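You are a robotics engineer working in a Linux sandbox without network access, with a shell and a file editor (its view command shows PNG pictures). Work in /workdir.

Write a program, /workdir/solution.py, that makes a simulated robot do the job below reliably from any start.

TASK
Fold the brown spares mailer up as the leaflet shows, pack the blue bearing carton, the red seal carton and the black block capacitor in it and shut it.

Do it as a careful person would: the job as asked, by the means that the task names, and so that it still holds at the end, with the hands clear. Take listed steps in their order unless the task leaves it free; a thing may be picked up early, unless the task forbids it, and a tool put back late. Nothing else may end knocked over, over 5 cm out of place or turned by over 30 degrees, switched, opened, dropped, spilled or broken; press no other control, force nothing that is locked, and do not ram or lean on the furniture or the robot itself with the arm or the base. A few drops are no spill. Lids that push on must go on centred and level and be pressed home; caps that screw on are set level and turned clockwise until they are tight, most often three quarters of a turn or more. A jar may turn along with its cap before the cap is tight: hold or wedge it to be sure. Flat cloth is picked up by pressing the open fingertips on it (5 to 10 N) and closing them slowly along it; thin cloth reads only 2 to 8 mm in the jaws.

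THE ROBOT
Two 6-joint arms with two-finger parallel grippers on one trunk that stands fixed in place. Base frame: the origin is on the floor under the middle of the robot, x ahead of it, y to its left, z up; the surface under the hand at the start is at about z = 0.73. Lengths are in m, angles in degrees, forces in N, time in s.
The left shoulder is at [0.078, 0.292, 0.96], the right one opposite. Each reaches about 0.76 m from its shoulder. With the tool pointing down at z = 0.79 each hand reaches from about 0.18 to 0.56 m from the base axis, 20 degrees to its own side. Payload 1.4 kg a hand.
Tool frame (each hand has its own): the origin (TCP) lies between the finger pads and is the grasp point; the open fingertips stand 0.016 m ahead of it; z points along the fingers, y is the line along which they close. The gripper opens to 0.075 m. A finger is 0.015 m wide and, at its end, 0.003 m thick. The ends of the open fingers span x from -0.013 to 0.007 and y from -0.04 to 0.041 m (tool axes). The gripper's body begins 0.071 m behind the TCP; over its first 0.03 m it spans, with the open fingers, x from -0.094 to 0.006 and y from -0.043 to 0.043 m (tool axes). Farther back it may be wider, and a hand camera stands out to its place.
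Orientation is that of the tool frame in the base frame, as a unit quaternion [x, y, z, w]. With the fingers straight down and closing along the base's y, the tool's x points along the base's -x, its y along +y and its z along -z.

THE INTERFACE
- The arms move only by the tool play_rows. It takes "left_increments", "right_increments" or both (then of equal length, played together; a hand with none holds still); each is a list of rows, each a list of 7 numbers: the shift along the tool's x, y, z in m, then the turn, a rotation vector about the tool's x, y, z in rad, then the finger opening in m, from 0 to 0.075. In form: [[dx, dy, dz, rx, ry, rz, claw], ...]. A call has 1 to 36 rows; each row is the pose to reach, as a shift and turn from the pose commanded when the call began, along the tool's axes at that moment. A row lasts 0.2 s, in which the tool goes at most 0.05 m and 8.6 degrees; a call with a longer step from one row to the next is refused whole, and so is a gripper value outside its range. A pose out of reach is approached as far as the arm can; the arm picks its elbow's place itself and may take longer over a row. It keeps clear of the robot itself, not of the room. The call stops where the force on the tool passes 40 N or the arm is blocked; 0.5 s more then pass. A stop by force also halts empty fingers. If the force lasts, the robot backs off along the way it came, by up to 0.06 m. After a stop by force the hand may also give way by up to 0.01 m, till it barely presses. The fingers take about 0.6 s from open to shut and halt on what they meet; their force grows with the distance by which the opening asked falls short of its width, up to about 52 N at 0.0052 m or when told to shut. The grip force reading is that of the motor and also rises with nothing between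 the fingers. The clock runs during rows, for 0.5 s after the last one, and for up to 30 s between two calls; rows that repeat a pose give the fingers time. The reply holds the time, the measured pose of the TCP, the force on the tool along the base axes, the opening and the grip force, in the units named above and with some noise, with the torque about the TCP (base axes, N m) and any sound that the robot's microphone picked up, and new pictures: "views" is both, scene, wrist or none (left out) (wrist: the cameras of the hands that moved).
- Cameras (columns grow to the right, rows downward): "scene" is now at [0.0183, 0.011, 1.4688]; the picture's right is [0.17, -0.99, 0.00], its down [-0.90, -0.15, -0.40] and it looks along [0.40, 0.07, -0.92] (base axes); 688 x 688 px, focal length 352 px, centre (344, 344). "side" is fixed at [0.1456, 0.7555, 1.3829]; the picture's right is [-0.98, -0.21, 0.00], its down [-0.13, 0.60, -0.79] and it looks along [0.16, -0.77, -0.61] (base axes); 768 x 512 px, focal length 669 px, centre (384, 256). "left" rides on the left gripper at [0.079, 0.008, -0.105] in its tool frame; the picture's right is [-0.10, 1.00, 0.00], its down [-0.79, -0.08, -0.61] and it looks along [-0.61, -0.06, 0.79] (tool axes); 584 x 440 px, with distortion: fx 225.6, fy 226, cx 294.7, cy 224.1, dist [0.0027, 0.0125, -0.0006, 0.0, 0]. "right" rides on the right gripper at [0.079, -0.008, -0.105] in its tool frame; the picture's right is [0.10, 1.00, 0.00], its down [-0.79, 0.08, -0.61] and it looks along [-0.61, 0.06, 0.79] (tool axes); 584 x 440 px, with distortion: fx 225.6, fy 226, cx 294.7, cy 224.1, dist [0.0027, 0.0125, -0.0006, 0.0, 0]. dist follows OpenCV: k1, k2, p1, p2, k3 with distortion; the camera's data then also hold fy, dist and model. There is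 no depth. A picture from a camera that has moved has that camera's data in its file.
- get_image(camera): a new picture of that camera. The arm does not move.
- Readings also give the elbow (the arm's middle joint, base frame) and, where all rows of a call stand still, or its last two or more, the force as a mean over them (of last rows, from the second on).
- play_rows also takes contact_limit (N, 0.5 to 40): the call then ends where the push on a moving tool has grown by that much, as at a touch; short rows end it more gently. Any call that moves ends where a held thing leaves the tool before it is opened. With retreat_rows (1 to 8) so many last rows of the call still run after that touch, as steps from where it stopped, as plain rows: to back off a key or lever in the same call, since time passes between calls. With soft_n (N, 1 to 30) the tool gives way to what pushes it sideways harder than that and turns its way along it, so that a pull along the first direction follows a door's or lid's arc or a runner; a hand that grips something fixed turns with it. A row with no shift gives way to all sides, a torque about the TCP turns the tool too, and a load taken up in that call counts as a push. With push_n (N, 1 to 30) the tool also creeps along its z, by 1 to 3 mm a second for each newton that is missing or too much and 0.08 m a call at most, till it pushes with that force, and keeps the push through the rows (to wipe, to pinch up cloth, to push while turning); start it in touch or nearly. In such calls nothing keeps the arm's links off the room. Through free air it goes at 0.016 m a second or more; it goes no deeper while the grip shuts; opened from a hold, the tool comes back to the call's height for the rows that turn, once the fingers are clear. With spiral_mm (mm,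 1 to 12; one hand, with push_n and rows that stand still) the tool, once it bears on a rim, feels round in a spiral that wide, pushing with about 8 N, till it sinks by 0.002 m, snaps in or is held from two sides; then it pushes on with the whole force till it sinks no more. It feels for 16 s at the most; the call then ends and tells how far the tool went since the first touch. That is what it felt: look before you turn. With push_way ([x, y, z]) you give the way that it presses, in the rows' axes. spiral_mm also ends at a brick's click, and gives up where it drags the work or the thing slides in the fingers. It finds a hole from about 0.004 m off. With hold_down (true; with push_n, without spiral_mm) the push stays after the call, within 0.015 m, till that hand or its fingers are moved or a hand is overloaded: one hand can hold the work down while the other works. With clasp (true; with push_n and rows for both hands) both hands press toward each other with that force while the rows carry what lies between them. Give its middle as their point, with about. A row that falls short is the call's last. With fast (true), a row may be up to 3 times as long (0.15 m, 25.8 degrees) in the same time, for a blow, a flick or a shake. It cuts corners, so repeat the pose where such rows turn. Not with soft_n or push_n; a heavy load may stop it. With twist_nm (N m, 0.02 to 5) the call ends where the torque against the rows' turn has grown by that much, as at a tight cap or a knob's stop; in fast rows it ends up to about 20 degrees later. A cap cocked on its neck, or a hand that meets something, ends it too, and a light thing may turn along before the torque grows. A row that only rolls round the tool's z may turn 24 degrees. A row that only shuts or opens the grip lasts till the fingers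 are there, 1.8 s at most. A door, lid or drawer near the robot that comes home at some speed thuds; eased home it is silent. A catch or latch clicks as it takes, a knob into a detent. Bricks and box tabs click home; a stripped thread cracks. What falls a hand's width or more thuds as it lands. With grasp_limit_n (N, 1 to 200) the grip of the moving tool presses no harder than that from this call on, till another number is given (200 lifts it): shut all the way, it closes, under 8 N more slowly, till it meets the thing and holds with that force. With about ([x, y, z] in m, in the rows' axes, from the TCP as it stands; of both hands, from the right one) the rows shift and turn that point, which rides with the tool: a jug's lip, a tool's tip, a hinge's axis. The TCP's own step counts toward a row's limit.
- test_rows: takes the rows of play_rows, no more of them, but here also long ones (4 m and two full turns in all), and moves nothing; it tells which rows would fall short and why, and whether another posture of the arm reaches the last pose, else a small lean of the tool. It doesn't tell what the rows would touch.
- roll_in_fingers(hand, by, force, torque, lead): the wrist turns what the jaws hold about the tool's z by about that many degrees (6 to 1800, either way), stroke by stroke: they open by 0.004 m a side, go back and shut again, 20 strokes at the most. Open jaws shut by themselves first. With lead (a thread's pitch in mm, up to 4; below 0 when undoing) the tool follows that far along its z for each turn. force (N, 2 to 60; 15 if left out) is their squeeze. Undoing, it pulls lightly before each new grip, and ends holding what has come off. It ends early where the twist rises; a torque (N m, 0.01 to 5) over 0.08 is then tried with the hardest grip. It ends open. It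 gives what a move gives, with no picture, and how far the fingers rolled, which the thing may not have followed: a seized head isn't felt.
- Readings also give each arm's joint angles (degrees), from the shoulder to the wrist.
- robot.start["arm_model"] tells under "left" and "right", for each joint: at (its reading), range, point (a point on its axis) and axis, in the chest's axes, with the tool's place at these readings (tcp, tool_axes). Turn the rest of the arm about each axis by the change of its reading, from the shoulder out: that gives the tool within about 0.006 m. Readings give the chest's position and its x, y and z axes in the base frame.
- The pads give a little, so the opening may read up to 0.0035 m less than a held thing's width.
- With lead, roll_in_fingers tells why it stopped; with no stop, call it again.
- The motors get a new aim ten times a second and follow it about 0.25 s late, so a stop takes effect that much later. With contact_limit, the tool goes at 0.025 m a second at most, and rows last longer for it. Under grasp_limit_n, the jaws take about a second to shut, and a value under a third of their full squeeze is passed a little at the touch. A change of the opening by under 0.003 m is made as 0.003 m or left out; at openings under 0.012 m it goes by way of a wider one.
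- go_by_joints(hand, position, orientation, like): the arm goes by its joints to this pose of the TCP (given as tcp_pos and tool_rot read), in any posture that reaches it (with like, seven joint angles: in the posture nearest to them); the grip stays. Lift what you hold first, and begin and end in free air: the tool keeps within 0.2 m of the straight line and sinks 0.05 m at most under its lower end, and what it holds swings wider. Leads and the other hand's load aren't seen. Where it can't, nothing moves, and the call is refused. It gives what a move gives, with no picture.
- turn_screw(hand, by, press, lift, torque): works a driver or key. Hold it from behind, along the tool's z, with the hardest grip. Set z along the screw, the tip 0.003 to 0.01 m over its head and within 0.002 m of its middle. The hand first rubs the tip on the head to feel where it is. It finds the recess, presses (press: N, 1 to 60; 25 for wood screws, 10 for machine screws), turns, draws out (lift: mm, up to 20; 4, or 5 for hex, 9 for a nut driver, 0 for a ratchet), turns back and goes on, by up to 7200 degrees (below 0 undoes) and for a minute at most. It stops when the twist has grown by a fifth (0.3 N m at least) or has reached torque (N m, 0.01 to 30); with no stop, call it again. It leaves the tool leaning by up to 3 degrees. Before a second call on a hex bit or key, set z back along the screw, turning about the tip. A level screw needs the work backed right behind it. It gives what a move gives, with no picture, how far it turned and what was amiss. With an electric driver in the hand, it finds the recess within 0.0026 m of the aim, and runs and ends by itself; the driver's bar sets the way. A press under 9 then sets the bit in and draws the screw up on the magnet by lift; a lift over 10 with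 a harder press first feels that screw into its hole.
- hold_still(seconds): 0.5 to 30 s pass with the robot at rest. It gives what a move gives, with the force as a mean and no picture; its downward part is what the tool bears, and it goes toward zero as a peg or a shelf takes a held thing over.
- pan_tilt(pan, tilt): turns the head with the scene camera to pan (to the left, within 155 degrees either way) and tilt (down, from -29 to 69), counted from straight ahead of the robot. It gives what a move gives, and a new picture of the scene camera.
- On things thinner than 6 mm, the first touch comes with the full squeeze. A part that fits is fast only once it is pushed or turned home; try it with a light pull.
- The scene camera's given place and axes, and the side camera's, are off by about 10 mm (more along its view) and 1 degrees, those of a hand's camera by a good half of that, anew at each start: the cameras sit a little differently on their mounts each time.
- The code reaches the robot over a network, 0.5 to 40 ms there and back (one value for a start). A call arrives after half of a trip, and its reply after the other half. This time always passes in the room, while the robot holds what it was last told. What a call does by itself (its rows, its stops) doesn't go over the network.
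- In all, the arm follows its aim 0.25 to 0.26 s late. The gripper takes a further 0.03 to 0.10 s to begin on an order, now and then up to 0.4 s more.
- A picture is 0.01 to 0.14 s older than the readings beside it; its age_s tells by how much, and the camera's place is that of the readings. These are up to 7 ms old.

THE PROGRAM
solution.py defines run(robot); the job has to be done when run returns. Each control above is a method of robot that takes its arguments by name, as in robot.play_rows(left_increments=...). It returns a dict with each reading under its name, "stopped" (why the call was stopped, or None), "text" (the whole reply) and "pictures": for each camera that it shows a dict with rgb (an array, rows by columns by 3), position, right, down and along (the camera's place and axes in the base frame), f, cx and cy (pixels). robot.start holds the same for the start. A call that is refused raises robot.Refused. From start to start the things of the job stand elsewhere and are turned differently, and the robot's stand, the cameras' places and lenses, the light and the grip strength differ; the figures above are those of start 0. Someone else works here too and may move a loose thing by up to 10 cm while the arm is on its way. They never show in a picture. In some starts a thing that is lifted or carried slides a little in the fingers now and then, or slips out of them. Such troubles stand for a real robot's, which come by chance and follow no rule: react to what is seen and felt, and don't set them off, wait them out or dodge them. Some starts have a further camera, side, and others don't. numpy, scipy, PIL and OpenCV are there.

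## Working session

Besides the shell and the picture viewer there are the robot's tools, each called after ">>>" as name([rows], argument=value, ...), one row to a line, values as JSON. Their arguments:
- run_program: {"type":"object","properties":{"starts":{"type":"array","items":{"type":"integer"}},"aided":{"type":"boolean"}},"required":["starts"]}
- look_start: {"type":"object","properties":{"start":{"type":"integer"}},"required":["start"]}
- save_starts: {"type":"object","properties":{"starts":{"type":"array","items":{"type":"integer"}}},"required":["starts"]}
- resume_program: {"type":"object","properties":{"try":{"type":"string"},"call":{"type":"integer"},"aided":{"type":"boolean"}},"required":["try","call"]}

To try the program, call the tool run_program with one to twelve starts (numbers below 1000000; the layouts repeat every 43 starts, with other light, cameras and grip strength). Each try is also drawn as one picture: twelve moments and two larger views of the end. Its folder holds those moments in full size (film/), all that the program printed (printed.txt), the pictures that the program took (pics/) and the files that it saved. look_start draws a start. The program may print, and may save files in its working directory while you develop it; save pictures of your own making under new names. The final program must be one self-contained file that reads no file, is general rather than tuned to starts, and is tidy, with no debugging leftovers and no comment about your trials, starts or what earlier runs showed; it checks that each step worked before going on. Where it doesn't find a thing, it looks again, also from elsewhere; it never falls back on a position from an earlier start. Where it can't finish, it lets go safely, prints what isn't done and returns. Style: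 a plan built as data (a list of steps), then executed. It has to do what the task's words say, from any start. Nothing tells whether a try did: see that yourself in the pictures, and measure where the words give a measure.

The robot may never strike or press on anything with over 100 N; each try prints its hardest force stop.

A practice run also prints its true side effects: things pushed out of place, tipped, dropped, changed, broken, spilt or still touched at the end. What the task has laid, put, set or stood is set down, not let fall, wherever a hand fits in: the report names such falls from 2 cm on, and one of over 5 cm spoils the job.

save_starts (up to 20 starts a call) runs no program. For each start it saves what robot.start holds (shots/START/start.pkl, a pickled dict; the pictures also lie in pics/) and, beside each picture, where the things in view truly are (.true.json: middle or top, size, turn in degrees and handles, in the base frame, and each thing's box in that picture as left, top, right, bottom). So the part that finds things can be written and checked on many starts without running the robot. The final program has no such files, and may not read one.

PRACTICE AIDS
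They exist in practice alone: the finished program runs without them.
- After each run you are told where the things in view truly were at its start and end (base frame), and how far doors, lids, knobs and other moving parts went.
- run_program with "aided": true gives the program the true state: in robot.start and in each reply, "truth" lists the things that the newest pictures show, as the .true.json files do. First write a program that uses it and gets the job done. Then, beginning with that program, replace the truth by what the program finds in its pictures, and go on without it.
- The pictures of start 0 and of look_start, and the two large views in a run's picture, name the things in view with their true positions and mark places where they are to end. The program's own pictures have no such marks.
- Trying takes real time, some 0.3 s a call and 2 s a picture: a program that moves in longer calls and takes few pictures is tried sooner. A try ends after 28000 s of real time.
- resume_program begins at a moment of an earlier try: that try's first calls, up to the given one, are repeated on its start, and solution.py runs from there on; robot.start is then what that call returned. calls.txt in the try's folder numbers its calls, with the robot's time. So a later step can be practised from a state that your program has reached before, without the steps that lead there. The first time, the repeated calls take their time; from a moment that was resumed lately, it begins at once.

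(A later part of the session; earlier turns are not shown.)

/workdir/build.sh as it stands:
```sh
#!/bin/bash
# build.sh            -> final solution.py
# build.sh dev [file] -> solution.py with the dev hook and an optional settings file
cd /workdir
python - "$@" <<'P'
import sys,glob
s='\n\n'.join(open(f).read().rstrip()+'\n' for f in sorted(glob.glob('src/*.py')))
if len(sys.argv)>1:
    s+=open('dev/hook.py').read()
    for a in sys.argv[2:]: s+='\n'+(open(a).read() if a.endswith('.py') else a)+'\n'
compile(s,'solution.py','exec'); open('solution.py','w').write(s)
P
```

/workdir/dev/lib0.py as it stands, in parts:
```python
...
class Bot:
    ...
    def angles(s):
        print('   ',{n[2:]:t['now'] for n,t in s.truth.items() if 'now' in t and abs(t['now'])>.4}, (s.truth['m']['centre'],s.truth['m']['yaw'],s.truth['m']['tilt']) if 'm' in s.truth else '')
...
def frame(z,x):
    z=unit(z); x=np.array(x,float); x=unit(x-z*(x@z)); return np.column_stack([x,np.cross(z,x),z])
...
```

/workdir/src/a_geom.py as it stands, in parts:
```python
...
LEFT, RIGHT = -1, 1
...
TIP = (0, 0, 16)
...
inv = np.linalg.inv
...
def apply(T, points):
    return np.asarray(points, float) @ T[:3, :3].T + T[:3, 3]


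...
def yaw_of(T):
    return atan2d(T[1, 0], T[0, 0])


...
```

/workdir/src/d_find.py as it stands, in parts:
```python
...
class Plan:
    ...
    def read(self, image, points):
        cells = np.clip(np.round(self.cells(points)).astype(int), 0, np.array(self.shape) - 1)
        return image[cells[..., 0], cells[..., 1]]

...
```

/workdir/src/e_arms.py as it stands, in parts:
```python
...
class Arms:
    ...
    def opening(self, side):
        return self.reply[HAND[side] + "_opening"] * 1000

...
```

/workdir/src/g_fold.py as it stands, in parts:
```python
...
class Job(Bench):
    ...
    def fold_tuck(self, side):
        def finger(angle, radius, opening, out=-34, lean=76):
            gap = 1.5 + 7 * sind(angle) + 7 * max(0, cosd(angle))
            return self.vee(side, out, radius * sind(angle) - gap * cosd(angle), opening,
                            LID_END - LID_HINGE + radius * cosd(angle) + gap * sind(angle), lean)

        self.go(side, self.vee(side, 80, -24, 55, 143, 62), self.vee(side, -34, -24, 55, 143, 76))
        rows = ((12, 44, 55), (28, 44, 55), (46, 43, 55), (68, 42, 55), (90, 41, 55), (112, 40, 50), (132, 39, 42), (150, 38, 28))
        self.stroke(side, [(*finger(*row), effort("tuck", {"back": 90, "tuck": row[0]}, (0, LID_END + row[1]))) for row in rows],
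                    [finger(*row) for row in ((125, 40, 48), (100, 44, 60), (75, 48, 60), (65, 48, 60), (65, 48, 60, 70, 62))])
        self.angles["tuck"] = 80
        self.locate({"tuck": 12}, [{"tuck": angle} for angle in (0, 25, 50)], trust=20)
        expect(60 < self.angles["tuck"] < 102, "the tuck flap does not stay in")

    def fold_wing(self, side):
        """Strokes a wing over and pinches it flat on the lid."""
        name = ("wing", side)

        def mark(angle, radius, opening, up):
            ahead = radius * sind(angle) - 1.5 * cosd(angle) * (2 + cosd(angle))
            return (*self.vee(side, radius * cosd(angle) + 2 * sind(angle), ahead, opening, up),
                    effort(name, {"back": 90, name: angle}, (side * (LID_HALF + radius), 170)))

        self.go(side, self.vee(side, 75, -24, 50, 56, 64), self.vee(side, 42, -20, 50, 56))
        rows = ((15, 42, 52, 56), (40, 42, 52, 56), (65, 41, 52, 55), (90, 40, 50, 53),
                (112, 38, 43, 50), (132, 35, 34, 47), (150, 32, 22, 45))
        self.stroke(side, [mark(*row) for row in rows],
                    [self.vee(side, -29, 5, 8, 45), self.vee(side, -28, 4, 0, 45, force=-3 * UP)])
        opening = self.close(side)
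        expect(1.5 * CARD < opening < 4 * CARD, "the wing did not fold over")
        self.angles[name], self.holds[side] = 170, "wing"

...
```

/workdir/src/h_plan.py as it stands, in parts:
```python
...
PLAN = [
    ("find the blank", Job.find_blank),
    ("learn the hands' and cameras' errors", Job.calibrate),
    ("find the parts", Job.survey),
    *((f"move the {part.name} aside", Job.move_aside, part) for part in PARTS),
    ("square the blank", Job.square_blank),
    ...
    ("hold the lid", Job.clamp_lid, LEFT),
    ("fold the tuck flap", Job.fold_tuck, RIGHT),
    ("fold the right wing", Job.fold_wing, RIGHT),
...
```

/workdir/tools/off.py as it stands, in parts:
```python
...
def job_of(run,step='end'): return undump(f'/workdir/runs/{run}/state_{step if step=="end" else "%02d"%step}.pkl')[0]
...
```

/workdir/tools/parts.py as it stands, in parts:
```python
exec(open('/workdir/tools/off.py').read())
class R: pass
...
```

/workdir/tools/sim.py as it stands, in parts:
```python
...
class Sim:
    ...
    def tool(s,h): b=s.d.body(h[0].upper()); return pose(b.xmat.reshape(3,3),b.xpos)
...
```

```bash
cd /workdir; cat > /tmp/depth.py <<'E'
exec(open('/workdir/tools/off.py').read())
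names=[s[0] for s in PLAN]; k=names.index('fold the tuck flap')
for d in sorted(glob.glob('/workdir/runs/1[23]*_start*')):
    r=d.split('/')[-1]
    try: j=job_of(r,k)
    except Exception as e: continue
    p=apply(inv(j.frame),apply(j.arms.tool(LEFT),TIP))
    out=open(d+'/printed.txt').read()
    print(r,np.round(p,1),'frame',np.round(j.frame[:2,3],1),round(yaw_of(j.frame),1),'open',round(j.arms.opening(LEFT),1),'lid',round(j.angles['lid']),'TUCKFAIL' if 'tuck flap does' in out else '', 'WING' if 'wing' in out and 'wing did' in out else '')
E
python /tmp/depth.py; grep -n "LID_HALF" src/b_model.py | head -3
```

```text
120_start215 [-63.1  50.2  91.3] frame [384.7  -0.1] -90.7 open 2.2 lid 1  
120_start216 [-64.8  50.6  89.7] frame [384.8  -4. ] -89.3 open 2.2 lid 2  
120_start217 [-65.5  50.7  91.5] frame [385.9  -3. ] -89.9 open 2.2 lid 2  
120_start218 [-64.9  46.9  91.4] frame [392.3  -1.8] -89.9 open 2.2 lid 3  
120_start220 [-67.1  48.4  91.5] frame [386.   -6.1] -90.6 open 2.4 lid 0  
120_start221 [-64.3  49.1  92.9] frame [389.7  -3.9] -89.5 open 2.3 lid 1  
120_start222 [-63.4  48.3  91.1] frame [387.8  -0.7] -90.1 open 2.1 lid 1  
120_start223 [-65.3  48.1  91.7] frame [389.6  -3.6] -90.1 open 2.1 lid 1  
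120_start224 [-64.3  49.3  92.7] frame [386.7  -2.9] -89.3 open 2.2 lid 1  
120_start225 [-64.2  48.8  91.1] frame [386.9  -1.2] -90.3 open 2.3 lid 1  
120_start226 [-65.9  48.7  90.9] frame [386.7  -2.1] -89.9 open 2.4 lid 3  
121_start219 [-64.1  50.9  91.1] frame [386.   -1.5] -89.6 open 2.2 lid 3  
122_start227 [-65.2  46.7  92.5] frame [392.   -2.5] -89.2 open 2.2 lid 0  
122_start228 [-64.6  47.7  92. ] frame [388.2  -1.8] -89.9 open 2.2 lid 2  
122_start229 [-62.5  49.8  93.3] frame [386.2  -0.1] -89.7 open 2.2 lid 0  
122_start230 [-64.6  49.7  92.2] frame [385.6  -2.8] -89.8 open 2.2 lid 2  
122_start231 [-65.3  47.3  92.5] frame [390.6  -3.1] -90.0 open 2.3 lid 1  
122_start232 [-65.6  48.5  93.2] frame [387.7  -4.8] -90.0 open 2.2 lid 1  
122_start233 [-64.1  50.   91.8] frame [387.1  -1.7] -89.9 open 2.2 lid 2  
122_start234 [-64.7  50.6  90.1] frame [383.7  -0.5] -89.7 open 2.3 lid 2  
122_start235 [-64.5  48.1  91.1] frame [389.3  -2.1] -89.2 open 2.2 lid -1  
122_start236 [-63.8  46.7  91.6] frame [393.8  -3.3] -89.7 open 2.2 lid -1  
122_start237 [-63.9  49.4  92.7] frame [385.   -1.7] -90.3 open 2.2 lid 0  
122_start238 [-64.9  49.5  92.2] frame [386.8  -3.8] -89.8 open 2.2 lid 1  
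123_start239 [-66.2  47.3  91.8] frame [389.7  -3.1] -89.4 open 2.2 lid 1  
123_start240 [-64.4  50.3  92.3] frame [385.7  -2.6] -89.9 open 2.2 lid 1  
123_start241 [-63.9  48.9  90.9] frame [387.6  -1.7] -89.3 open 2.2 lid 1  
123_start242 [-66.2  49.2  90.8] frame [388.2  -2.4] -89.9 open 2.1 lid 3  
123_start243 [-64.6  48.8  89.8] frame [389.3  -2.6] -89.8 open 2.2 lid 2  
123_start244 [-66.7  48.1  92.1] frame [388.4  -4.2] -90.4 open 2.1 lid 1  
123_start245 [-64.4  47.2  93.1] frame [389.1  -1.8] -90.3 open 2.2 lid 1  
123_start246 [-61.2  51.   92.1] frame [384.3   1.7] -90.0 open 2.3 lid 2  
123_start247 [-65.5  51.   92.8] frame [386.   -3.4] -90.0 open 2.1 lid 2  
123_start248 [-65.6  47.1  92. ] frame [390.4  -4.2] -89.9 open 2.1 lid 2  
123_start249 [-64.8  48.   92.1] frame [388.9  -3.1] -90.2 open 2.1 lid 5  
123_start250 [-62.3  49.5  91. ] frame [387.6  -0.5] -89.4 open 2.1 lid 0  
125_start262 [-64.6  50.6  91.6] frame [384.6  -1. ] -90.1 open 2.2 lid 1  
125_start263 [-64.7  48.   92.7] frame [388.2  -2.2] -90.1 open 2.2 lid 1  
125_start264 [-65.3  48.4  91.8] frame [388.8  -3.8] -89.2 open 2.2 lid 1  
125_start265 [-65.6  49.9  92.2] frame [385.5  -3.3] -90.3 open 2.2 lid 1  
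125_start266 [-65.1  49.5  92.6] frame [386.9  -3. ] -90.1 open 2.1 lid 2  
125_start267 [-64.5  50.   91.5] frame [384.9  -2. ] -89.8 open 2.1 lid 1  
125_start269 [-65.8  50.9  90.4] frame [387.2  -4.8] -89.7 open 2.4 lid 2  
125_start270 [-66.7  48.6  91.1] frame [387.7  -4.6] -89.8 open 2.2 lid 2  
125_start271 [-64.8  48.6  92. ] frame [388.8  -3.6] -89.7 open 2.1 lid 4  
125_start272 [-65.   49.9  91.5] frame [385.7  -2.4] -90.1 open 2.2 lid 0  
125_start273 [-65.5  48.7  91.3] frame [386.6  -3.2] -90.5 open 2.1 lid 2  
126_start268 [-62.3  48.3  92.3] frame [388.6   1. ] -89.7 open 2.2 lid 1  
127_start263 [-66.1  47.8  92.4] frame [391.3  -5.7] -90.3 open 2.2 lid 0  
128_start263 [-65.2  46.8  93.1] frame [391.8  -4.1] -90.4 open 2.2 lid 1  
129_start264 [-77.3  48.2  89.5] frame [393.7 -18.7] -86.4 open 2.8 lid 3  
131_start274 [-65.3  47.6  91.6] frame [393.5  -5. ] -88.7 open 2.3 lid -1 TUCKFAIL 
131_start275 [-64.   49.5  92.3] frame [387.1  -2.1] -89.6 open 2.3 lid 1  
131_start276 [-64.9  50.   91.4] frame [387.7  -1.2] -89.9 open 2.0 lid 3  
131_start277 [-64.1  49.8  92.5] frame [387.   -3.3] -89.7 open 2.2 lid 2  
131_start278 [-64.8  49.2  91.2] frame [384.2  -1.5] -89.8 open 2.2 lid 1  
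131_start279 [-64.3  50.1  92. ] frame [388.9  -1.3] -89.0 open 2.1 lid 1  
131_start280 [-65.2  49.1  92.2] frame [387.6  -3.6] -90.0 open 2.3 lid 3  
131_start281 [-64.8  48.6  92.3] frame [387.   -2.3] -89.7 open 2.2 lid 2  
131_start282 [-65.   47.   91.5] frame [391.8  -2.8] -89.7 open 2.3 lid 1  
131_start283 [-64.   50.3  93.3] frame [385.8  -2. ] -89.8 open 2.2 lid 4  
131_start284 [-64.8  48.6  89.8] frame [386.3  -2.2] -90.0 open 2.3 lid 1  
131_start285 [-64.5  48.8  91.6] frame [388.6  -1.4] -89.9 open 2.2 lid 4  
5:LID_HINGE, LID_HALF, LID_END = 114.5, 82.2, 214.0
39:    panels["lid"] = Panel(oblong(-LID_HALF, LID_HALF, LID_HINGE, LID_END), "back", (0, LID_HINGE), (1, 0))
45:                ("wing", wing, "lid", LID_HALF),
```

```bash
cd /workdir; ./build.sh; grep -c "dev hook" solution.py; cmp solution.py /tmp/final_v2.py && echo same; grep -nE "open\(|pickle|truth|imwrite|import " solution.py | head -20; python -m pyflakes solution.py 2>/dev/null | head; sed -n 1,40p solution.py
```

```text
0
same
6:import re
7:from collections import Counter
8:from itertools import chain, product, takewhile
10:import cv2
11:import numpy as np
12:from scipy.spatial import ConvexHull, QhullError
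13:from scipy.spatial.transform import Rotation
"""Folds the spares mailer, packs the three parts in it and shuts it.

Lengths are in mm, angles in degrees, forces in N.  A side is -1 (left) or +1 (right).
The mailer's frame has x to its right, y toward its lid and z up from the bench.
"""
import re
from collections import Counter
from itertools import chain, product, takewhile

import cv2
import numpy as np
from scipy.spatial import ConvexHull, QhullError
from scipy.spatial.transform import Rotation

LEFT, RIGHT = -1, 1
SIDES = (LEFT, RIGHT)
HAND = {LEFT: "left", RIGHT: "right"}
BENCH = 730.0
TIP = (0, 0, 16)
UP = np.array([0, 0, 1.0])
inv = np.linalg.inv
norm = np.linalg.norm


# ---------------------------------------------------------------- geometry

def sind(a):
    return np.sin(np.radians(a))


def cosd(a):
    return np.cos(np.radians(a))


def atan2d(y, x):
    return np.degrees(np.arctan2(y, x))


def wrap(a, period=360):
    return (a + period / 2) % period - period / 2
```

>>> run_program(starts=[286,287,288,289,290,291,292,293,294,295,296,297], aided=false)

```text
start 286: the program ran to its end; ended at 560 s after 428 calls; force stops 0; side effects: none; picture: runs/132_start286/film.png
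truly, at the start (base frame, m): brown spares mailer middle [0.41, 0.118, 0.731], turned -97.0 degrees; blue bearing carton middle [0.576, 0.326, 0.738], turned -89.0 degrees; brown spares mailer inside top [0.414, 0.118, 0.733], turned -97.0 degrees; red seal carton middle [0.343, 0.375, 0.74], turned -26.0 degrees; black block capacitor middle [0.433, -0.174, 0.739], turned 50.0 degrees; brown spares mailer right front ear middle [0.315, 0.017, 0.731], turned to -0.0 degrees (shut 90.0, open 0.0); brown spares mailer right outer wall middle [0.394, -0.006, 0.731], turned to -0.0 degrees (shut 90.0, open 0.0); brown spares mailer right wall top middle [0.39, -0.04, 0.731], turned to -0.0 degrees (shut 90.0, open 0.0); brown spares mailer front wall middle [0.328, 0.129, 0.731], turned to 0.0 degrees (shut 90.0, open 0.0); brown spares mailer right inner wall middle [0.385, -0.074, 0.731], turned to -0.0 degrees (shut 90.0, open 0.0); brown spares mailer left front ear middle [0.344, 0.24, 0.731], turned to -0.0 degrees (shut 90.0, open 0.0); brown spares mailer left outer wall middle [0.427, 0.242, 0.731], turned to -0.0 degrees (shut 90.0, open 0.0); brown spares mailer right back ear middle [0.477, -0.004, 0.731], turned to 0.0 degrees (shut 90.0, open 0.0); brown spares mailer left wall top middle [0.431, 0.277, 0.731], turned to -0.0 degrees (shut 90.0, open 0.0); brown spares mailer left inner wall middle [0.436, 0.31, 0.731], turned to -0.0 degrees (shut 90.0, open 0.0); brown spares mailer back wall middle [0.493, 0.107, 0.731], turned to -0.0 degrees (shut 90.0, open 0.0)
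truly, at the end (base frame, m): brown spares mailer middle [0.37, -0.006, 0.731], turned -88.0 degrees; blue bearing carton middle [0.367, 0.039, 0.741], turned -89.0 degrees; black block capacitor middle [0.369, -0.05, 0.742], turned 1.0 degrees; brown spares mailer right wall top middle [0.373, -0.096, 0.795], turned to 80.6 degrees (shut 90.0, open 0.0); brown spares mailer left wall top middle [0.368, 0.084, 0.795], turned to 79.8 degrees (shut 90.0, open 0.0); brown spares mailer left front ear middle [0.339, 0.084, 0.762], turned to 89.5 degrees (shut 90.0, open 0.0); brown spares mailer right outer wall middle [0.373, -0.099, 0.763], turned to 89.6 degrees (shut 90.0, open 0.0); brown spares mailer left outer wall middle [0.368, 0.088, 0.763], turned to 89.6 degrees (shut 90.0, open 0.0); brown spares mailer right inner wall middle [0.373, -0.092, 0.765], turned to 98.7 degrees (shut 90.0, open 0.0); brown spares mailer left inner wall middle [0.368, 0.081, 0.765], turned to 99.5 degrees (shut 90.0, open 0.0); brown spares mailer right lid wing middle [0.374, -0.082, 0.77], turned to 103.2 degrees (shut 90.0, open 0.0); brown spares mailer left lid wing middle [0.37, 0.073, 0.769], turned to 98.6 degrees (shut 90.0, open 0.0); brown spares mailer left back ear middle [0.396, 0.085, 0.761], turned to 89.5 degrees (shut 90.0, open 0.0); brown spares mailer right back ear middle [0.401, -0.095, 0.761], turned to 89.5 degrees (shut 90.0, open 0.0); brown spares mailer lid middle [0.371, -0.006, 0.792], turned to 91.3 degrees (shut 90.0, open 0.0); brown spares mailer front wall middle [0.319, -0.007, 0.763], turned to 89.2 degrees (shut 90.0, open 0.0)
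truly, parts that move: brown spares mailer right front ear turns from 90 (shut) to 0 (open) degrees: -0 at the start, -0 to 172 on the way, 89.5 at the end; brown spares mailer right outer wall turns from 90 (shut) to 0 (open) degrees: -0 at the start, -0 to 90.4 on the way, 89.6 at the end; brown spares mailer right wall top turns from 90 (shut) to 0 (open) degrees: -0 at the start, -0.1 to 98.8 on the way, 80.6 at the end; brown spares mailer front wall turns from 90 (shut) to 0 (open) degrees: 0 at the start, -24.9 to 90.3 on the way, 89.2 at the end; brown spares mailer right inner wall turns from 90 (shut) to 0 (open) degrees: -0 at the start, -0.1 to 110.5 on the way, 98.7 at the end; brown spares mailer left front ear turns from 90 (shut) to 0 (open) degrees: -0 at the start, -0 to 172 on the way, 89.5 at the end; brown spares mailer left outer wall turns from 90 (shut) to 0 (open) degrees: -0 at the start, -4 to 90.4 on the way, 89.6 at the end; brown spares mailer right back ear turns from 90 (shut) to 0 (open) degrees: 0 at the start, 0 to 168.3 on the way, 89.5 at the end
The mailer is folded, packed and shut.

start 287: the program ran to its end; ended at 567 s after 418 calls; force stops 0; side effects: none; picture: runs/132_start287/film.png
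truly, at the start (base frame, m): brown spares mailer middle [0.42, -0.002, 0.731], turned -89.0 degrees; blue bearing carton middle [0.528, 0.243, 0.738], turned 72.0 degrees; brown spares mailer inside top [0.424, -0.002, 0.733], turned -89.0 degrees; red seal carton middle [0.53, 0.33, 0.74], turned -118.0 degrees; black block capacitor middle [0.648, -0.285, 0.739], turned 131.0 degrees; brown spares mailer right front ear middle [0.341, -0.116, 0.731], turned to -0.0 degrees (shut 90.0, open 0.0); brown spares mailer right outer wall middle [0.423, -0.127, 0.731], turned to -0.0 degrees (shut 90.0, open 0.0); brown spares mailer front wall middle [0.337, -0.004, 0.731], turned to 0.0 degrees (shut 90.0, open 0.0); brown spares mailer right wall top middle [0.424, -0.161, 0.731], turned to -0.0 degrees (shut 90.0, open 0.0); small former block middle [0.43, 0.59, 0.736], turned 8.0 degrees; large former block middle [0.42, 0.49, 0.736], turned -8.0 degrees; brown spares mailer right inner wall middle [0.425, -0.195, 0.731], turned to -0.0 degrees (shut 90.0, open 0.0); brown spares mailer right back ear middle [0.504, -0.112, 0.731], turned to 0.0 degrees (shut 90.0, open 0.0); brown spares mailer back wall middle [0.503, 0.001, 0.731], turned to -0.0 degrees (shut 90.0, open 0.0); brown spares mailer left front ear middle [0.335, 0.109, 0.731], turned to -0.0 degrees (shut 90.0, open 0.0); steel clamp collar middle [0.545, 0.505, 0.735], turned -90.0 degrees
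truly, at the end (base frame, m): brown spares mailer middle [0.379, -0.001, 0.731], turned -89.0 degrees; blue bearing carton middle [0.378, 0.043, 0.741], turned 91.0 degrees; brown spares mailer inside top [0.383, 0.0, 0.733], turned -89.0 degrees; red seal carton middle [0.383, 0.0, 0.743], turned -93.0 degrees; black block capacitor middle [0.383, -0.048, 0.742], turned -179.0 degrees; brown spares mailer right wall top middle [0.382, -0.091, 0.795], turned to 80.9 degrees (shut 90.0, open 0.0); brown spares mailer left wall top middle [0.377, 0.09, 0.795], turned to 79.6 degrees (shut 90.0, open 0.0); brown spares mailer right front ear middle [0.352, -0.091, 0.762], turned to 89.5 degrees (shut 90.0, open 0.0); brown spares mailer right outer wall middle [0.382, -0.094, 0.763], turned to 89.6 degrees (shut 90.0, open 0.0); brown spares mailer left front ear middle [0.348, 0.089, 0.762], turned to 89.5 degrees (shut 90.0, open 0.0); brown spares mailer right inner wall middle [0.381, -0.087, 0.765], turned to 98.4 degrees (shut 90.0, open 0.0); brown spares mailer left outer wall middle [0.377, 0.093, 0.763], turned to 89.6 degrees (shut 90.0, open 0.0); brown spares mailer right lid wing middle [0.383, -0.077, 0.77], turned to 103.2 degrees (shut 90.0, open 0.0); brown spares mailer left inner wall middle [0.377, 0.086, 0.765], turned to 99.6 degrees (shut 90.0, open 0.0); brown spares mailer left lid wing middle [0.379, 0.078, 0.77], turned to 98.4 degrees (shut 90.0, open 0.0); brown spares mailer right back ear middle [0.41, -0.09, 0.761], turned to 89.5 degrees (shut 90.0, open 0.0)
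truly, parts that move: brown spares mailer right front ear turns from 90 (shut) to 0 (open) degrees: -0 at the start, -0 to 171.2 on the way, 89.5 at the end; brown spares mailer right outer wall turns from 90 (shut) to 0 (open) degrees: -0 at the start, -0 to 90.4 on the way, 89.6 at the end; brown spares mailer front wall turns from 90 (shut) to 0 (open) degrees: 0 at the start, -27.4 to 89.7 on the way, 89.2 at the end; brown spares mailer right wall top turns from 90 (shut) to 0 (open) degrees: -0 at the start, -0 to 98 on the way, 80.9 at the end; brown spares mailer right inner wall turns from 90 (shut) to 0 (open) degrees: -0 at the start, -0 to 111 on the way, 98.4 at the end; brown spares mailer right back ear turns from 90 (shut) to 0 (open) degrees: 0 at the start, 0 to 169.6 on the way, 89.5 at the end; brown spares mailer back wall turns from 90 (shut) to 0 (open) degrees: -0 at the start, -0 to 138.8 on the way, 91.2 at the end; brown spares mailer left front ear turns from 90 (shut) to 0 (open) degrees: -0 at the start, -0 to 172 on the way, 89.5 at the end
The mailer is folded, packed and shut.

start 288: the program ran to its end; ended at 635 s after 485 calls; force stops 0; side effects: none; picture: runs/132_start288/film.png
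truly, at the start (base frame, m): brown spares mailer middle [0.448, 0.095, 0.731], turned -42.0 degrees; blue bearing carton middle [0.588, 0.451, 0.738], turned -142.0 degrees; brown spares mailer inside top [0.451, 0.098, 0.733], turned -42.0 degrees; red seal carton middle [0.319, 0.472, 0.74], turned 104.0 degrees; black block capacitor middle [0.578, -0.158, 0.739], turned 131.0 degrees; brown spares mailer front wall middle [0.392, 0.033, 0.731], turned to 0.0 degrees (shut 90.0, open 0.0); brown spares mailer left front ear middle [0.31, 0.11, 0.731], turned to -0.0 degrees (shut 90.0, open 0.0); brown spares mailer right front ear middle [0.476, -0.042, 0.731], turned to -0.0 degrees (shut 90.0, open 0.0); brown spares mailer left inner wall middle [0.305, 0.225, 0.731], turned to -0.0 degrees (shut 90.0, open 0.0); brown spares mailer left outer wall middle [0.355, 0.179, 0.731], turned to -0.0 degrees (shut 90.0, open 0.0); brown spares mailer left wall top middle [0.33, 0.202, 0.731], turned to -0.0 degrees (shut 90.0, open 0.0); brown spares mailer left back ear middle [0.42, 0.231, 0.731], turned to 0.0 degrees (shut 90.0, open 0.0); brown spares mailer right outer wall middle [0.54, 0.01, 0.731], turned to -0.0 degrees (shut 90.0, open 0.0); brown spares mailer left lid wing middle [0.481, 0.287, 0.731], turned to 0.0 degrees (shut 90.0, open 0.0); brown spares mailer back wall middle [0.504, 0.156, 0.731], turned to -0.0 degrees (shut 90.0, open 0.0); brown spares mailer right wall top middle [0.566, -0.013, 0.731], turned to -0.0 degrees (shut 90.0, open 0.0)
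truly, at the end (base frame, m): brown spares mailer middle [0.389, -0.004, 0.731], turned -90.0 degrees; blue bearing carton middle [0.389, 0.04, 0.741], turned 178.0 degrees; black block capacitor middle [0.389, -0.051, 0.742], turned -180.0 degrees; brown spares mailer right wall top middle [0.39, -0.094, 0.795], turned to 80.5 degrees (shut 90.0, open 0.0); brown spares mailer left wall top middle [0.389, 0.086, 0.795], turned to 80.2 degrees (shut 90.0, open 0.0); brown spares mailer right front ear middle [0.361, -0.094, 0.762], turned to 89.5 degrees (shut 90.0, open 0.0); brown spares mailer left front ear middle [0.359, 0.086, 0.762], turned to 89.5 degrees (shut 90.0, open 0.0); brown spares mailer right outer wall middle [0.39, -0.097, 0.763], turned to 89.6 degrees (shut 90.0, open 0.0); brown spares mailer left outer wall middle [0.389, 0.09, 0.763], turned to 89.6 degrees (shut 90.0, open 0.0); brown spares mailer right inner wall middle [0.39, -0.09, 0.765], turned to 98.8 degrees (shut 90.0, open 0.0); brown spares mailer left inner wall middle [0.389, 0.083, 0.765], turned to 99.1 degrees (shut 90.0, open 0.0); brown spares mailer right lid wing middle [0.391, -0.08, 0.77], turned to 103.2 degrees (shut 90.0, open 0.0); brown spares mailer left lid wing middle [0.39, 0.074, 0.77], turned to 101.5 degrees (shut 90.0, open 0.0); brown spares mailer right back ear middle [0.418, -0.094, 0.761], turned to 89.5 degrees (shut 90.0, open 0.0); brown spares mailer left back ear middle [0.417, 0.087, 0.761], turned to 89.5 degrees (shut 90.0, open 0.0); brown spares mailer lid middle [0.39, -0.004, 0.792], turned to 91.3 degrees (shut 90.0, open 0.0)
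truly, parts that move: brown spares mailer front wall turns from 90 (shut) to 0 (open) degrees: 0 at the start, -26.4 to 90.3 on the way, 89.2 at the end; brown spares mailer left front ear turns from 90 (shut) to 0 (open) degrees: -0 at the start, -0 to 172 on the way, 89.5 at the end; brown spares mailer right front ear turns from 90 (shut) to 0 (open) degrees: -0 at the start, -0 to 172 on the way, 89.5 at the end; brown spares mailer left inner wall turns from 90 (shut) to 0 (open) degrees: -0 at the start, -0 to 111 on the way, 99.1 at the end; brown spares mailer left outer wall turns from 90 (shut) to 0 (open) degrees: -0 at the start, -4.9 to 90.4 on the way, 89.6 at the end; brown spares mailer left wall top turns from 90 (shut) to 0 (open) degrees: -0 at the start, -0.1 to 98.1 on the way, 80.2 at the end; brown spares mailer left back ear turns from 90 (shut) to 0 (open) degrees: 0 at the start, 0 to 170.5 on the way, 89.5 at the end; brown spares mailer right outer wall turns from 90 (shut) to 0 (open) degrees: -0 at the start, -0 to 90.4 on the way, 89.6 at the end
pack the red seal carton: the red seal carton slipped out
pack the black block capacitor: the black block capacitor slipped out
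The mailer is folded, packed and shut.

start 289: the program ran to its end; ended at 667 s after 498 calls; force stops 0; side effects: none; picture: runs/132_start289/film.png
truly, at the start (base frame, m): brown spares mailer middle [0.39, 0.012, 0.731], turned 73.0 degrees; blue bearing carton middle [0.295, 0.384, 0.738], turned 135.0 degrees; brown spares mailer inside top [0.386, 0.014, 0.733], turned 73.0 degrees; red seal carton middle [0.305, 0.294, 0.74], turned -173.0 degrees; black block capacitor middle [0.391, -0.312, 0.739], turned 51.0 degrees; brown spares mailer left back ear middle [0.279, -0.071, 0.731], turned to 0.0 degrees (shut 90.0, open 0.0); brown spares mailer left lid wing middle [0.202, -0.04, 0.731], turned to 0.0 degrees (shut 90.0, open 0.0); brown spares mailer right lid wing middle [0.264, 0.161, 0.731], turned to 0.0 degrees (shut 90.0, open 0.0); brown spares mailer right back ear middle [0.345, 0.144, 0.731], turned to 0.0 degrees (shut 90.0, open 0.0); brown spares mailer back wall middle [0.31, 0.037, 0.731], turned to -0.0 degrees (shut 90.0, open 0.0); brown spares mailer lid middle [0.233, 0.061, 0.731], turned to -0.0 degrees (shut 90.0, open 0.0); brown spares mailer left outer wall middle [0.353, -0.107, 0.731], turned to -0.0 degrees (shut 90.0, open 0.0); brown spares mailer left wall top middle [0.343, -0.14, 0.731], turned to -0.0 degrees (shut 90.0, open 0.0); brown spares mailer left inner wall middle [0.333, -0.173, 0.731], turned to -0.0 degrees (shut 90.0, open 0.0); brown spares mailer right outer wall middle [0.427, 0.132, 0.731], turned to -0.0 degrees (shut 90.0, open 0.0); brown spares mailer tuck flap middle [0.158, 0.084, 0.731], turned to -0.0 degrees (shut 90.0, open 0.0)
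truly, at the end (base frame, m): brown spares mailer middle [0.357, 0.005, 0.731], turned -80.0 degrees; blue bearing carton middle [0.343, 0.044, 0.741], turned -169.0 degrees; brown spares mailer inside top [0.361, 0.005, 0.733], turned -80.0 degrees; red seal carton middle [0.355, -0.003, 0.743], turned -80.0 degrees; black block capacitor middle [0.369, -0.049, 0.742], turned 11.0 degrees; brown spares mailer left wall top middle [0.342, 0.093, 0.795], turned to 80.2 degrees (shut 90.0, open 0.0); brown spares mailer left lid wing middle [0.342, 0.081, 0.811], turned to 101.4 degrees (shut 90.0, open 0.0); brown spares mailer right lid wing middle [0.368, -0.071, 0.811], turned to 103.3 degrees (shut 90.0, open 0.0); brown spares mailer right wall top middle [0.373, -0.084, 0.795], turned to 81.1 degrees (shut 90.0, open 0.0); brown spares mailer left front ear middle [0.314, 0.089, 0.761], turned to 89.5 degrees (shut 90.0, open 0.0); brown spares mailer left outer wall middle [0.342, 0.097, 0.763], turned to 89.6 degrees (shut 90.0, open 0.0); brown spares mailer left inner wall middle [0.343, 0.09, 0.765], turned to 99.0 degrees (shut 90.0, open 0.0); brown spares mailer right front ear middle [0.345, -0.089, 0.761], turned to 89.5 degrees (shut 90.0, open 0.0); brown spares mailer left back ear middle [0.37, 0.098, 0.761], turned to 89.5 degrees (shut 90.0, open 0.0); brown spares mailer right outer wall middle [0.373, -0.088, 0.763], turned to 89.6 degrees (shut 90.0, open 0.0); brown spares mailer right inner wall middle [0.372, -0.081, 0.765], turned to 98.2 degrees (shut 90.0, open 0.0)
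truly, parts that move: brown spares mailer left back ear turns from 90 (shut) to 0 (open) degrees: 0 at the start, -0.4 to 170.2 on the way, 89.5 at the end; brown spares mailer left lid wing turns from 90 (shut) to 0 (open) degrees: 0 at the start, -1.1 to 172 on the way, 101.4 at the end; brown spares mailer right lid wing turns from 90 (shut) to 0 (open) degrees: 0 at the start, 0 to 172 on the way, 103.3 at the end; brown spares mailer right back ear turns from 90 (shut) to 0 (open) degrees: 0 at the start, 0 to 171.1 on the way, 89.5 at the end; brown spares mailer back wall turns from 90 (shut) to 0 (open) degrees: -0 at the start, -0 to 139 on the way, 91.2 at the end; brown spares mailer lid turns from 90 (shut) to 0 (open) degrees: -0 at the start, -1.3 to 78.2 on the way, 78.1 at the end; brown spares mailer left outer wall turns from 90 (shut) to 0 (open) degrees: -0 at the start, -5 to 90.4 on the way, 89.6 at the end; brown spares mailer left wall top turns from 90 (shut) to 0 (open) degrees: -0 at the start, -0.1 to 98.2 on the way, 80.2 at the end
shut the lid: the lid does not stay shut
shut the lid: the lid does not stay shut
shut the lid: the lid does not stay shut
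shut the lid: the lid does not stay shut
Not done: shut the lid

start 290: the program ran to its end; ended at 564 s after 422 calls; force stops 0; side effects: none; picture: runs/132_start290/film.png
truly, at the start (base frame, m): brown spares mailer middle [0.42, -0.128, 0.731], turned -105.0 degrees; blue bearing carton middle [0.496, 0.119, 0.738], turned -148.0 degrees; brown spares mailer inside top [0.424, -0.129, 0.733], turned -105.0 degrees; red seal carton middle [0.462, 0.213, 0.74], turned 20.0 degrees; black block capacitor middle [0.563, -0.391, 0.739], turned -97.0 degrees; small former block middle [0.38, 0.49, 0.736], turned 8.0 degrees; large former block middle [0.37, 0.39, 0.736], turned -8.0 degrees; steel clamp collar middle [0.495, 0.405, 0.735], turned -90.0 degrees; medium former block middle [0.53, 0.495, 0.736], turned 0.0 degrees; brown spares mailer right front ear middle [0.313, -0.216, 0.731], turned to -0.0 degrees (shut 90.0, open 0.0); brown spares mailer front wall middle [0.34, -0.107, 0.731], turned to 0.0 degrees (shut 90.0, open 0.0); brass wing nut middle [0.57, 0.38, 0.744], turned -65.0 degrees; brown spares mailer right outer wall middle [0.388, -0.249, 0.731], turned to -0.0 degrees (shut 90.0, open 0.0); brown spares mailer right wall top middle [0.379, -0.283, 0.731], turned to -0.0 degrees (shut 90.0, open 0.0); brown spares mailer right inner wall middle [0.371, -0.316, 0.731], turned to -0.0 degrees (shut 90.0, open 0.0); brown spares mailer left front ear middle [0.37, 0.001, 0.731], turned to -0.0 degrees (shut 90.0, open 0.0)
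truly, at the end (base frame, m): brown spares mailer middle [0.383, -0.009, 0.731], turned -91.0 degrees; blue bearing carton middle [0.382, 0.038, 0.741], turned 177.0 degrees; brown spares mailer inside top [0.387, -0.009, 0.733], turned -91.0 degrees; red seal carton middle [0.381, -0.005, 0.743], turned -5.0 degrees; black block capacitor middle [0.382, -0.055, 0.742], turned -5.0 degrees; brown spares mailer right wall top middle [0.381, -0.099, 0.795], turned to 80.4 degrees (shut 90.0, open 0.0); large former block middle [0.37, 0.39, 0.736], turned -8.0 degrees; brown spares mailer left wall top middle [0.385, 0.082, 0.795], turned to 80.5 degrees (shut 90.0, open 0.0); brown spares mailer right front ear middle [0.351, -0.098, 0.762], turned to 89.5 degrees (shut 90.0, open 0.0); brown spares mailer left front ear middle [0.355, 0.082, 0.762], turned to 89.5 degrees (shut 90.0, open 0.0); brown spares mailer right outer wall middle [0.38, -0.102, 0.763], turned to 89.6 degrees (shut 90.0, open 0.0); brown spares mailer right inner wall middle [0.381, -0.095, 0.765], turned to 98.9 degrees (shut 90.0, open 0.0); brown spares mailer left outer wall middle [0.385, 0.085, 0.763], turned to 89.6 degrees (shut 90.0, open 0.0); brown spares mailer right lid wing middle [0.382, -0.085, 0.77], turned to 103.2 degrees (shut 90.0, open 0.0); brown spares mailer left inner wall middle [0.384, 0.078, 0.765], turned to 98.8 degrees (shut 90.0, open 0.0); brown spares mailer left lid wing middle [0.386, 0.07, 0.769], turned to 98.9 degrees (shut 90.0, open 0.0)
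truly, parts that move: brown spares mailer right front ear turns from 90 (shut) to 0 (open) degrees: -0 at the start, -0 to 172 on the way, 89.5 at the end; brown spares mailer front wall turns from 90 (shut) to 0 (open) degrees: 0 at the start, -26.4 to 91.2 on the way, 89.2 at the end; brown spares mailer right outer wall turns from 90 (shut) to 0 (open) degrees: -0 at the start, -0 to 90.4 on the way, 89.6 at the end; brown spares mailer right wall top turns from 90 (shut) to 0 (open) degrees: -0 at the start, -0.1 to 98.1 on the way, 80.4 at the end; brown spares mailer right inner wall turns from 90 (shut) to 0 (open) degrees: -0 at the start, -0 to 110.6 on the way, 98.9 at the end; brown spares mailer left front ear turns from 90 (shut) to 0 (open) degrees: -0 at the start, -0 to 172 on the way, 89.5 at the end; brown spares mailer right back ear turns from 90 (shut) to 0 (open) degrees: 0 at the start, 0 to 169.8 on the way, 89.5 at the end; brown spares mailer right lid wing turns from 90 (shut) to 0 (open) degrees: 0 at the start, -0.6 to 172 on the way, 103.2 at the end
The mailer is folded, packed and shut.

start 291: the program ran to its end; ended at 635 s after 479 calls; force stops 0; side effects: none; picture: runs/132_start291/film.png
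truly, at the start (base frame, m): brown spares mailer middle [0.29, -0.101, 0.731], turned -85.0 degrees; blue bearing carton middle [0.423, 0.133, 0.738], turned -51.0 degrees; brown spares mailer inside top [0.294, -0.101, 0.733], turned -85.0 degrees; red seal carton middle [0.294, 0.2, 0.74], turned 115.0 degrees; black block capacitor middle [0.275, -0.404, 0.739], turned 148.0 degrees; brown spares mailer left outer wall middle [0.279, 0.023, 0.731], turned to -0.0 degrees (shut 90.0, open 0.0); brown spares mailer right back ear middle [0.381, -0.206, 0.731], turned to 0.0 degrees (shut 90.0, open 0.0); brown spares mailer left wall top middle [0.276, 0.058, 0.731], turned to -0.0 degrees (shut 90.0, open 0.0); brown spares mailer left front ear middle [0.199, 0.003, 0.731], turned to -0.0 degrees (shut 90.0, open 0.0); brown spares mailer right wall top middle [0.304, -0.261, 0.731], turned to -0.0 degrees (shut 90.0, open 0.0); brown spares mailer right outer wall middle [0.301, -0.226, 0.731], turned to -0.0 degrees (shut 90.0, open 0.0); brown spares mailer left inner wall middle [0.273, 0.092, 0.731], turned to -0.0 degrees (shut 90.0, open 0.0); brown spares mailer right inner wall middle [0.307, -0.294, 0.731], turned to -0.0 degrees (shut 90.0, open 0.0); brown spares mailer left back ear middle [0.361, 0.018, 0.731], turned to 0.0 degrees (shut 90.0, open 0.0); brown spares mailer right lid wing middle [0.463, -0.192, 0.731], turned to 0.0 degrees (shut 90.0, open 0.0); brown spares mailer front wall middle [0.208, -0.109, 0.731], turned to 0.0 degrees (shut 90.0, open 0.0)
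truly, at the end (base frame, m): brown spares mailer middle [0.378, 0.018, 0.731], turned -86.0 degrees; brown spares mailer inside top [0.382, 0.018, 0.733], turned -86.0 degrees; red seal carton middle [0.378, 0.016, 0.743], turned -176.0 degrees; black block capacitor middle [0.387, -0.03, 0.742], turned 5.0 degrees; brown spares mailer right wall top middle [0.385, -0.072, 0.795], turned to 79.6 degrees (shut 90.0, open 0.0); brown spares mailer left wall top middle [0.371, 0.108, 0.795], turned to 80.1 degrees (shut 90.0, open 0.0); large former block middle [0.27, 0.44, 0.736], turned -8.0 degrees; brown spares mailer right front ear middle [0.356, -0.074, 0.762], turned to 89.5 degrees (shut 90.0, open 0.0); brown spares mailer left front ear middle [0.342, 0.105, 0.762], turned to 89.5 degrees (shut 90.0, open 0.0); brown spares mailer right outer wall middle [0.385, -0.076, 0.763], turned to 89.6 degrees (shut 90.0, open 0.0); brown spares mailer right inner wall middle [0.384, -0.068, 0.765], turned to 99.6 degrees (shut 90.0, open 0.0); brown spares mailer left outer wall middle [0.371, 0.111, 0.763], turned to 89.6 degrees (shut 90.0, open 0.0); brown spares mailer left inner wall middle [0.371, 0.104, 0.765], turned to 99.2 degrees (shut 90.0, open 0.0); brown spares mailer right lid wing middle [0.385, -0.059, 0.77], turned to 103.2 degrees (shut 90.0, open 0.0); brown spares mailer left lid wing middle [0.373, 0.096, 0.769], turned to 98.4 degrees (shut 90.0, open 0.0); brown spares mailer right back ear middle [0.413, -0.07, 0.761], turned to 89.5 degrees (shut 90.0, open 0.0)
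truly, parts that move: brown spares mailer left outer wall turns from 90 (shut) to 0 (open) degrees: -0 at the start, -4.9 to 90.4 on the way, 89.6 at the end; brown spares mailer right back ear turns from 90 (shut) to 0 (open) degrees: 0 at the start, 0 to 172 on the way, 89.5 at the end; brown spares mailer left wall top turns from 90 (shut) to 0 (open) degrees: -0 at the start, -0.1 to 98.2 on the way, 80.1 at the end; brown spares mailer left front ear turns from 90 (shut) to 0 (open) degrees: -0 at the start, -0 to 172 on the way, 89.5 at the end; brown spares mailer right wall top turns from 90 (shut) to 0 (open) degrees: -0 at the start, -0 to 98.2 on the way, 79.6 at the end; brown spares mailer right outer wall turns from 90 (shut) to 0 (open) degrees: -0 at the start, -0 to 90.4 on the way, 89.6 at the end; brown spares mailer left inner wall turns from 90 (shut) to 0 (open) degrees: -0 at the start, -0 to 110.8 on the way, 99.2 at the end; brown spares mailer right inner wall turns from 90 (shut) to 0 (open) degrees: -0 at the start, -0 to 110.2 on the way, 99.6 at the end
pack the red seal carton: the red seal carton slipped out
The mailer is folded, packed and shut.

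start 292: the program ran to its end; ended at 683 s after 503 calls; force stops 0; side effects: none; picture: runs/132_start292/film.png
truly, at the start (base frame, m): brown spares mailer middle [0.299, -0.023, 0.731], turned -113.0 degrees; blue bearing carton middle [0.519, 0.165, 0.738], turned -145.0 degrees; brown spares mailer inside top [0.302, -0.024, 0.733], turned -113.0 degrees; red seal carton middle [0.329, 0.259, 0.74], turned 81.0 degrees; black block capacitor middle [0.273, -0.291, 0.739], turned -48.0 degrees; brown spares mailer left inner wall middle [0.375, 0.155, 0.731], turned to -0.0 degrees (shut 90.0, open 0.0); brown spares mailer left wall top middle [0.361, 0.124, 0.731], turned to -0.0 degrees (shut 90.0, open 0.0); brown spares mailer left outer wall middle [0.348, 0.092, 0.731], turned to -0.0 degrees (shut 90.0, open 0.0); brown spares mailer left front ear middle [0.268, 0.113, 0.731], turned to -0.0 degrees (shut 90.0, open 0.0); brown spares mailer right back ear middle [0.329, -0.158, 0.731], turned to 0.0 degrees (shut 90.0, open 0.0); brown spares mailer right outer wall middle [0.25, -0.138, 0.731], turned to -0.0 degrees (shut 90.0, open 0.0); brown spares mailer right wall top middle [0.236, -0.17, 0.731], turned to -0.0 degrees (shut 90.0, open 0.0); brown spares mailer back wall middle [0.375, -0.056, 0.731], turned to -0.0 degrees (shut 90.0, open 0.0); brown spares mailer left back ear middle [0.418, 0.049, 0.731], turned to 0.0 degrees (shut 90.0, open 0.0); brown spares mailer right inner wall middle [0.222, -0.201, 0.731], turned to -0.0 degrees (shut 90.0, open 0.0); brown spares mailer right lid wing middle [0.408, -0.184, 0.731], turned to 0.0 degrees (shut 90.0, open 0.0)
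truly, at the end (base frame, m): brown spares mailer middle [0.381, -0.007, 0.731], turned -88.0 degrees; blue bearing carton middle [0.381, 0.04, 0.741], turned -180.0 degrees; brown spares mailer inside top [0.385, -0.007, 0.733], turned -88.0 degrees; red seal carton middle [0.381, -0.007, 0.743], turned 90.0 degrees; black block capacitor middle [0.382, -0.052, 0.742], turned 3.0 degrees; brown spares mailer right wall top middle [0.383, -0.097, 0.795], turned to 80.8 degrees (shut 90.0, open 0.0); brown spares mailer left wall top middle [0.378, 0.083, 0.795], turned to 80.0 degrees (shut 90.0, open 0.0); brown spares mailer right front ear middle [0.354, -0.098, 0.762], turned to 89.5 degrees (shut 90.0, open 0.0); brown spares mailer left front ear middle [0.349, 0.083, 0.762], turned to 89.5 degrees (shut 90.0, open 0.0); brown spares mailer right outer wall middle [0.383, -0.1, 0.763], turned to 89.6 degrees (shut 90.0, open 0.0); brown spares mailer left outer wall middle [0.378, 0.087, 0.763], turned to 89.6 degrees (shut 90.0, open 0.0); brown spares mailer right inner wall middle [0.383, -0.093, 0.765], turned to 98.4 degrees (shut 90.0, open 0.0); brown spares mailer left inner wall middle [0.378, 0.08, 0.765], turned to 99.2 degrees (shut 90.0, open 0.0); brown spares mailer right lid wing middle [0.384, -0.083, 0.77], turned to 103.2 degrees (shut 90.0, open 0.0); brown spares mailer left lid wing middle [0.38, 0.071, 0.77], turned to 101.5 degrees (shut 90.0, open 0.0); brown spares mailer right back ear middle [0.411, -0.096, 0.761], turned to 89.5 degrees (shut 90.0, open 0.0)
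truly, parts that move: brown spares mailer left inner wall turns from 90 (shut) to 0 (open) degrees: -0 at the start, -0 to 111 on the way, 99.2 at the end; brown spares mailer left wall top turns from 90 (shut) to 0 (open) degrees: -0 at the start, -0.1 to 98.1 on the way, 80 at the end; brown spares mailer left outer wall turns from 90 (shut) to 0 (open) degrees: -0 at the start, -5 to 90.4 on the way, 89.6 at the end; brown spares mailer left front ear turns from 90 (shut) to 0 (open) degrees: -0 at the start, -0 to 171.9 on the way, 89.5 at the end; brown spares mailer right back ear turns from 90 (shut) to 0 (open) degrees: 0 at the start, 0 to 171.2 on the way, 89.5 at the end; brown spares mailer right outer wall turns from 90 (shut) to 0 (open) degrees: -0 at the start, -0 to 90.4 on the way, 89.6 at the end; brown spares mailer right wall top turns from 90 (shut) to 0 (open) degrees: -0 at the start, -0.1 to 98.2 on the way, 80.8 at the end; brown spares mailer back wall turns from 90 (shut) to 0 (open) degrees: -0 at the start, -0 to 138.8 on the way, 91.2 at the end
move the red seal carton aside: the hand missed the red seal carton
The mailer is folded, packed and shut.

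start 293: the program ran to its end; ended at 646 s after 479 calls; force stops 0; side effects: none; picture: runs/132_start293/film.png
truly, at the start (base frame, m): brown spares mailer middle [0.461, 0.079, 0.731], turned -72.0 degrees; blue bearing carton middle [0.688, 0.344, 0.738], turned 25.0 degrees; brown spares mailer inside top [0.465, 0.08, 0.733], turned -72.0 degrees; red seal carton middle [0.497, 0.319, 0.74], turned 109.0 degrees; black block capacitor middle [0.634, -0.219, 0.739], turned -169.0 degrees; brown spares mailer right front ear middle [0.417, -0.053, 0.731], turned to -0.0 degrees (shut 90.0, open 0.0); brown spares mailer front wall middle [0.382, 0.054, 0.731], turned to 0.0 degrees (shut 90.0, open 0.0); large former block middle [0.42, 0.54, 0.736], turned -8.0 degrees; small former block middle [0.43, 0.64, 0.736], turned 8.0 degrees; brown spares mailer right outer wall middle [0.499, -0.04, 0.731], turned to -0.0 degrees (shut 90.0, open 0.0); brown spares mailer right wall top middle [0.509, -0.074, 0.731], turned to -0.0 degrees (shut 90.0, open 0.0); brown spares mailer right inner wall middle [0.519, -0.106, 0.731], turned to -0.0 degrees (shut 90.0, open 0.0); brown spares mailer left front ear middle [0.349, 0.161, 0.731], turned to -0.0 degrees (shut 90.0, open 0.0); brown spares mailer right back ear middle [0.573, -0.004, 0.731], turned to 0.0 degrees (shut 90.0, open 0.0); steel clamp collar middle [0.545, 0.555, 0.735], turned -90.0 degrees; brown spares mailer back wall middle [0.54, 0.104, 0.731], turned to -0.0 degrees (shut 90.0, open 0.0)
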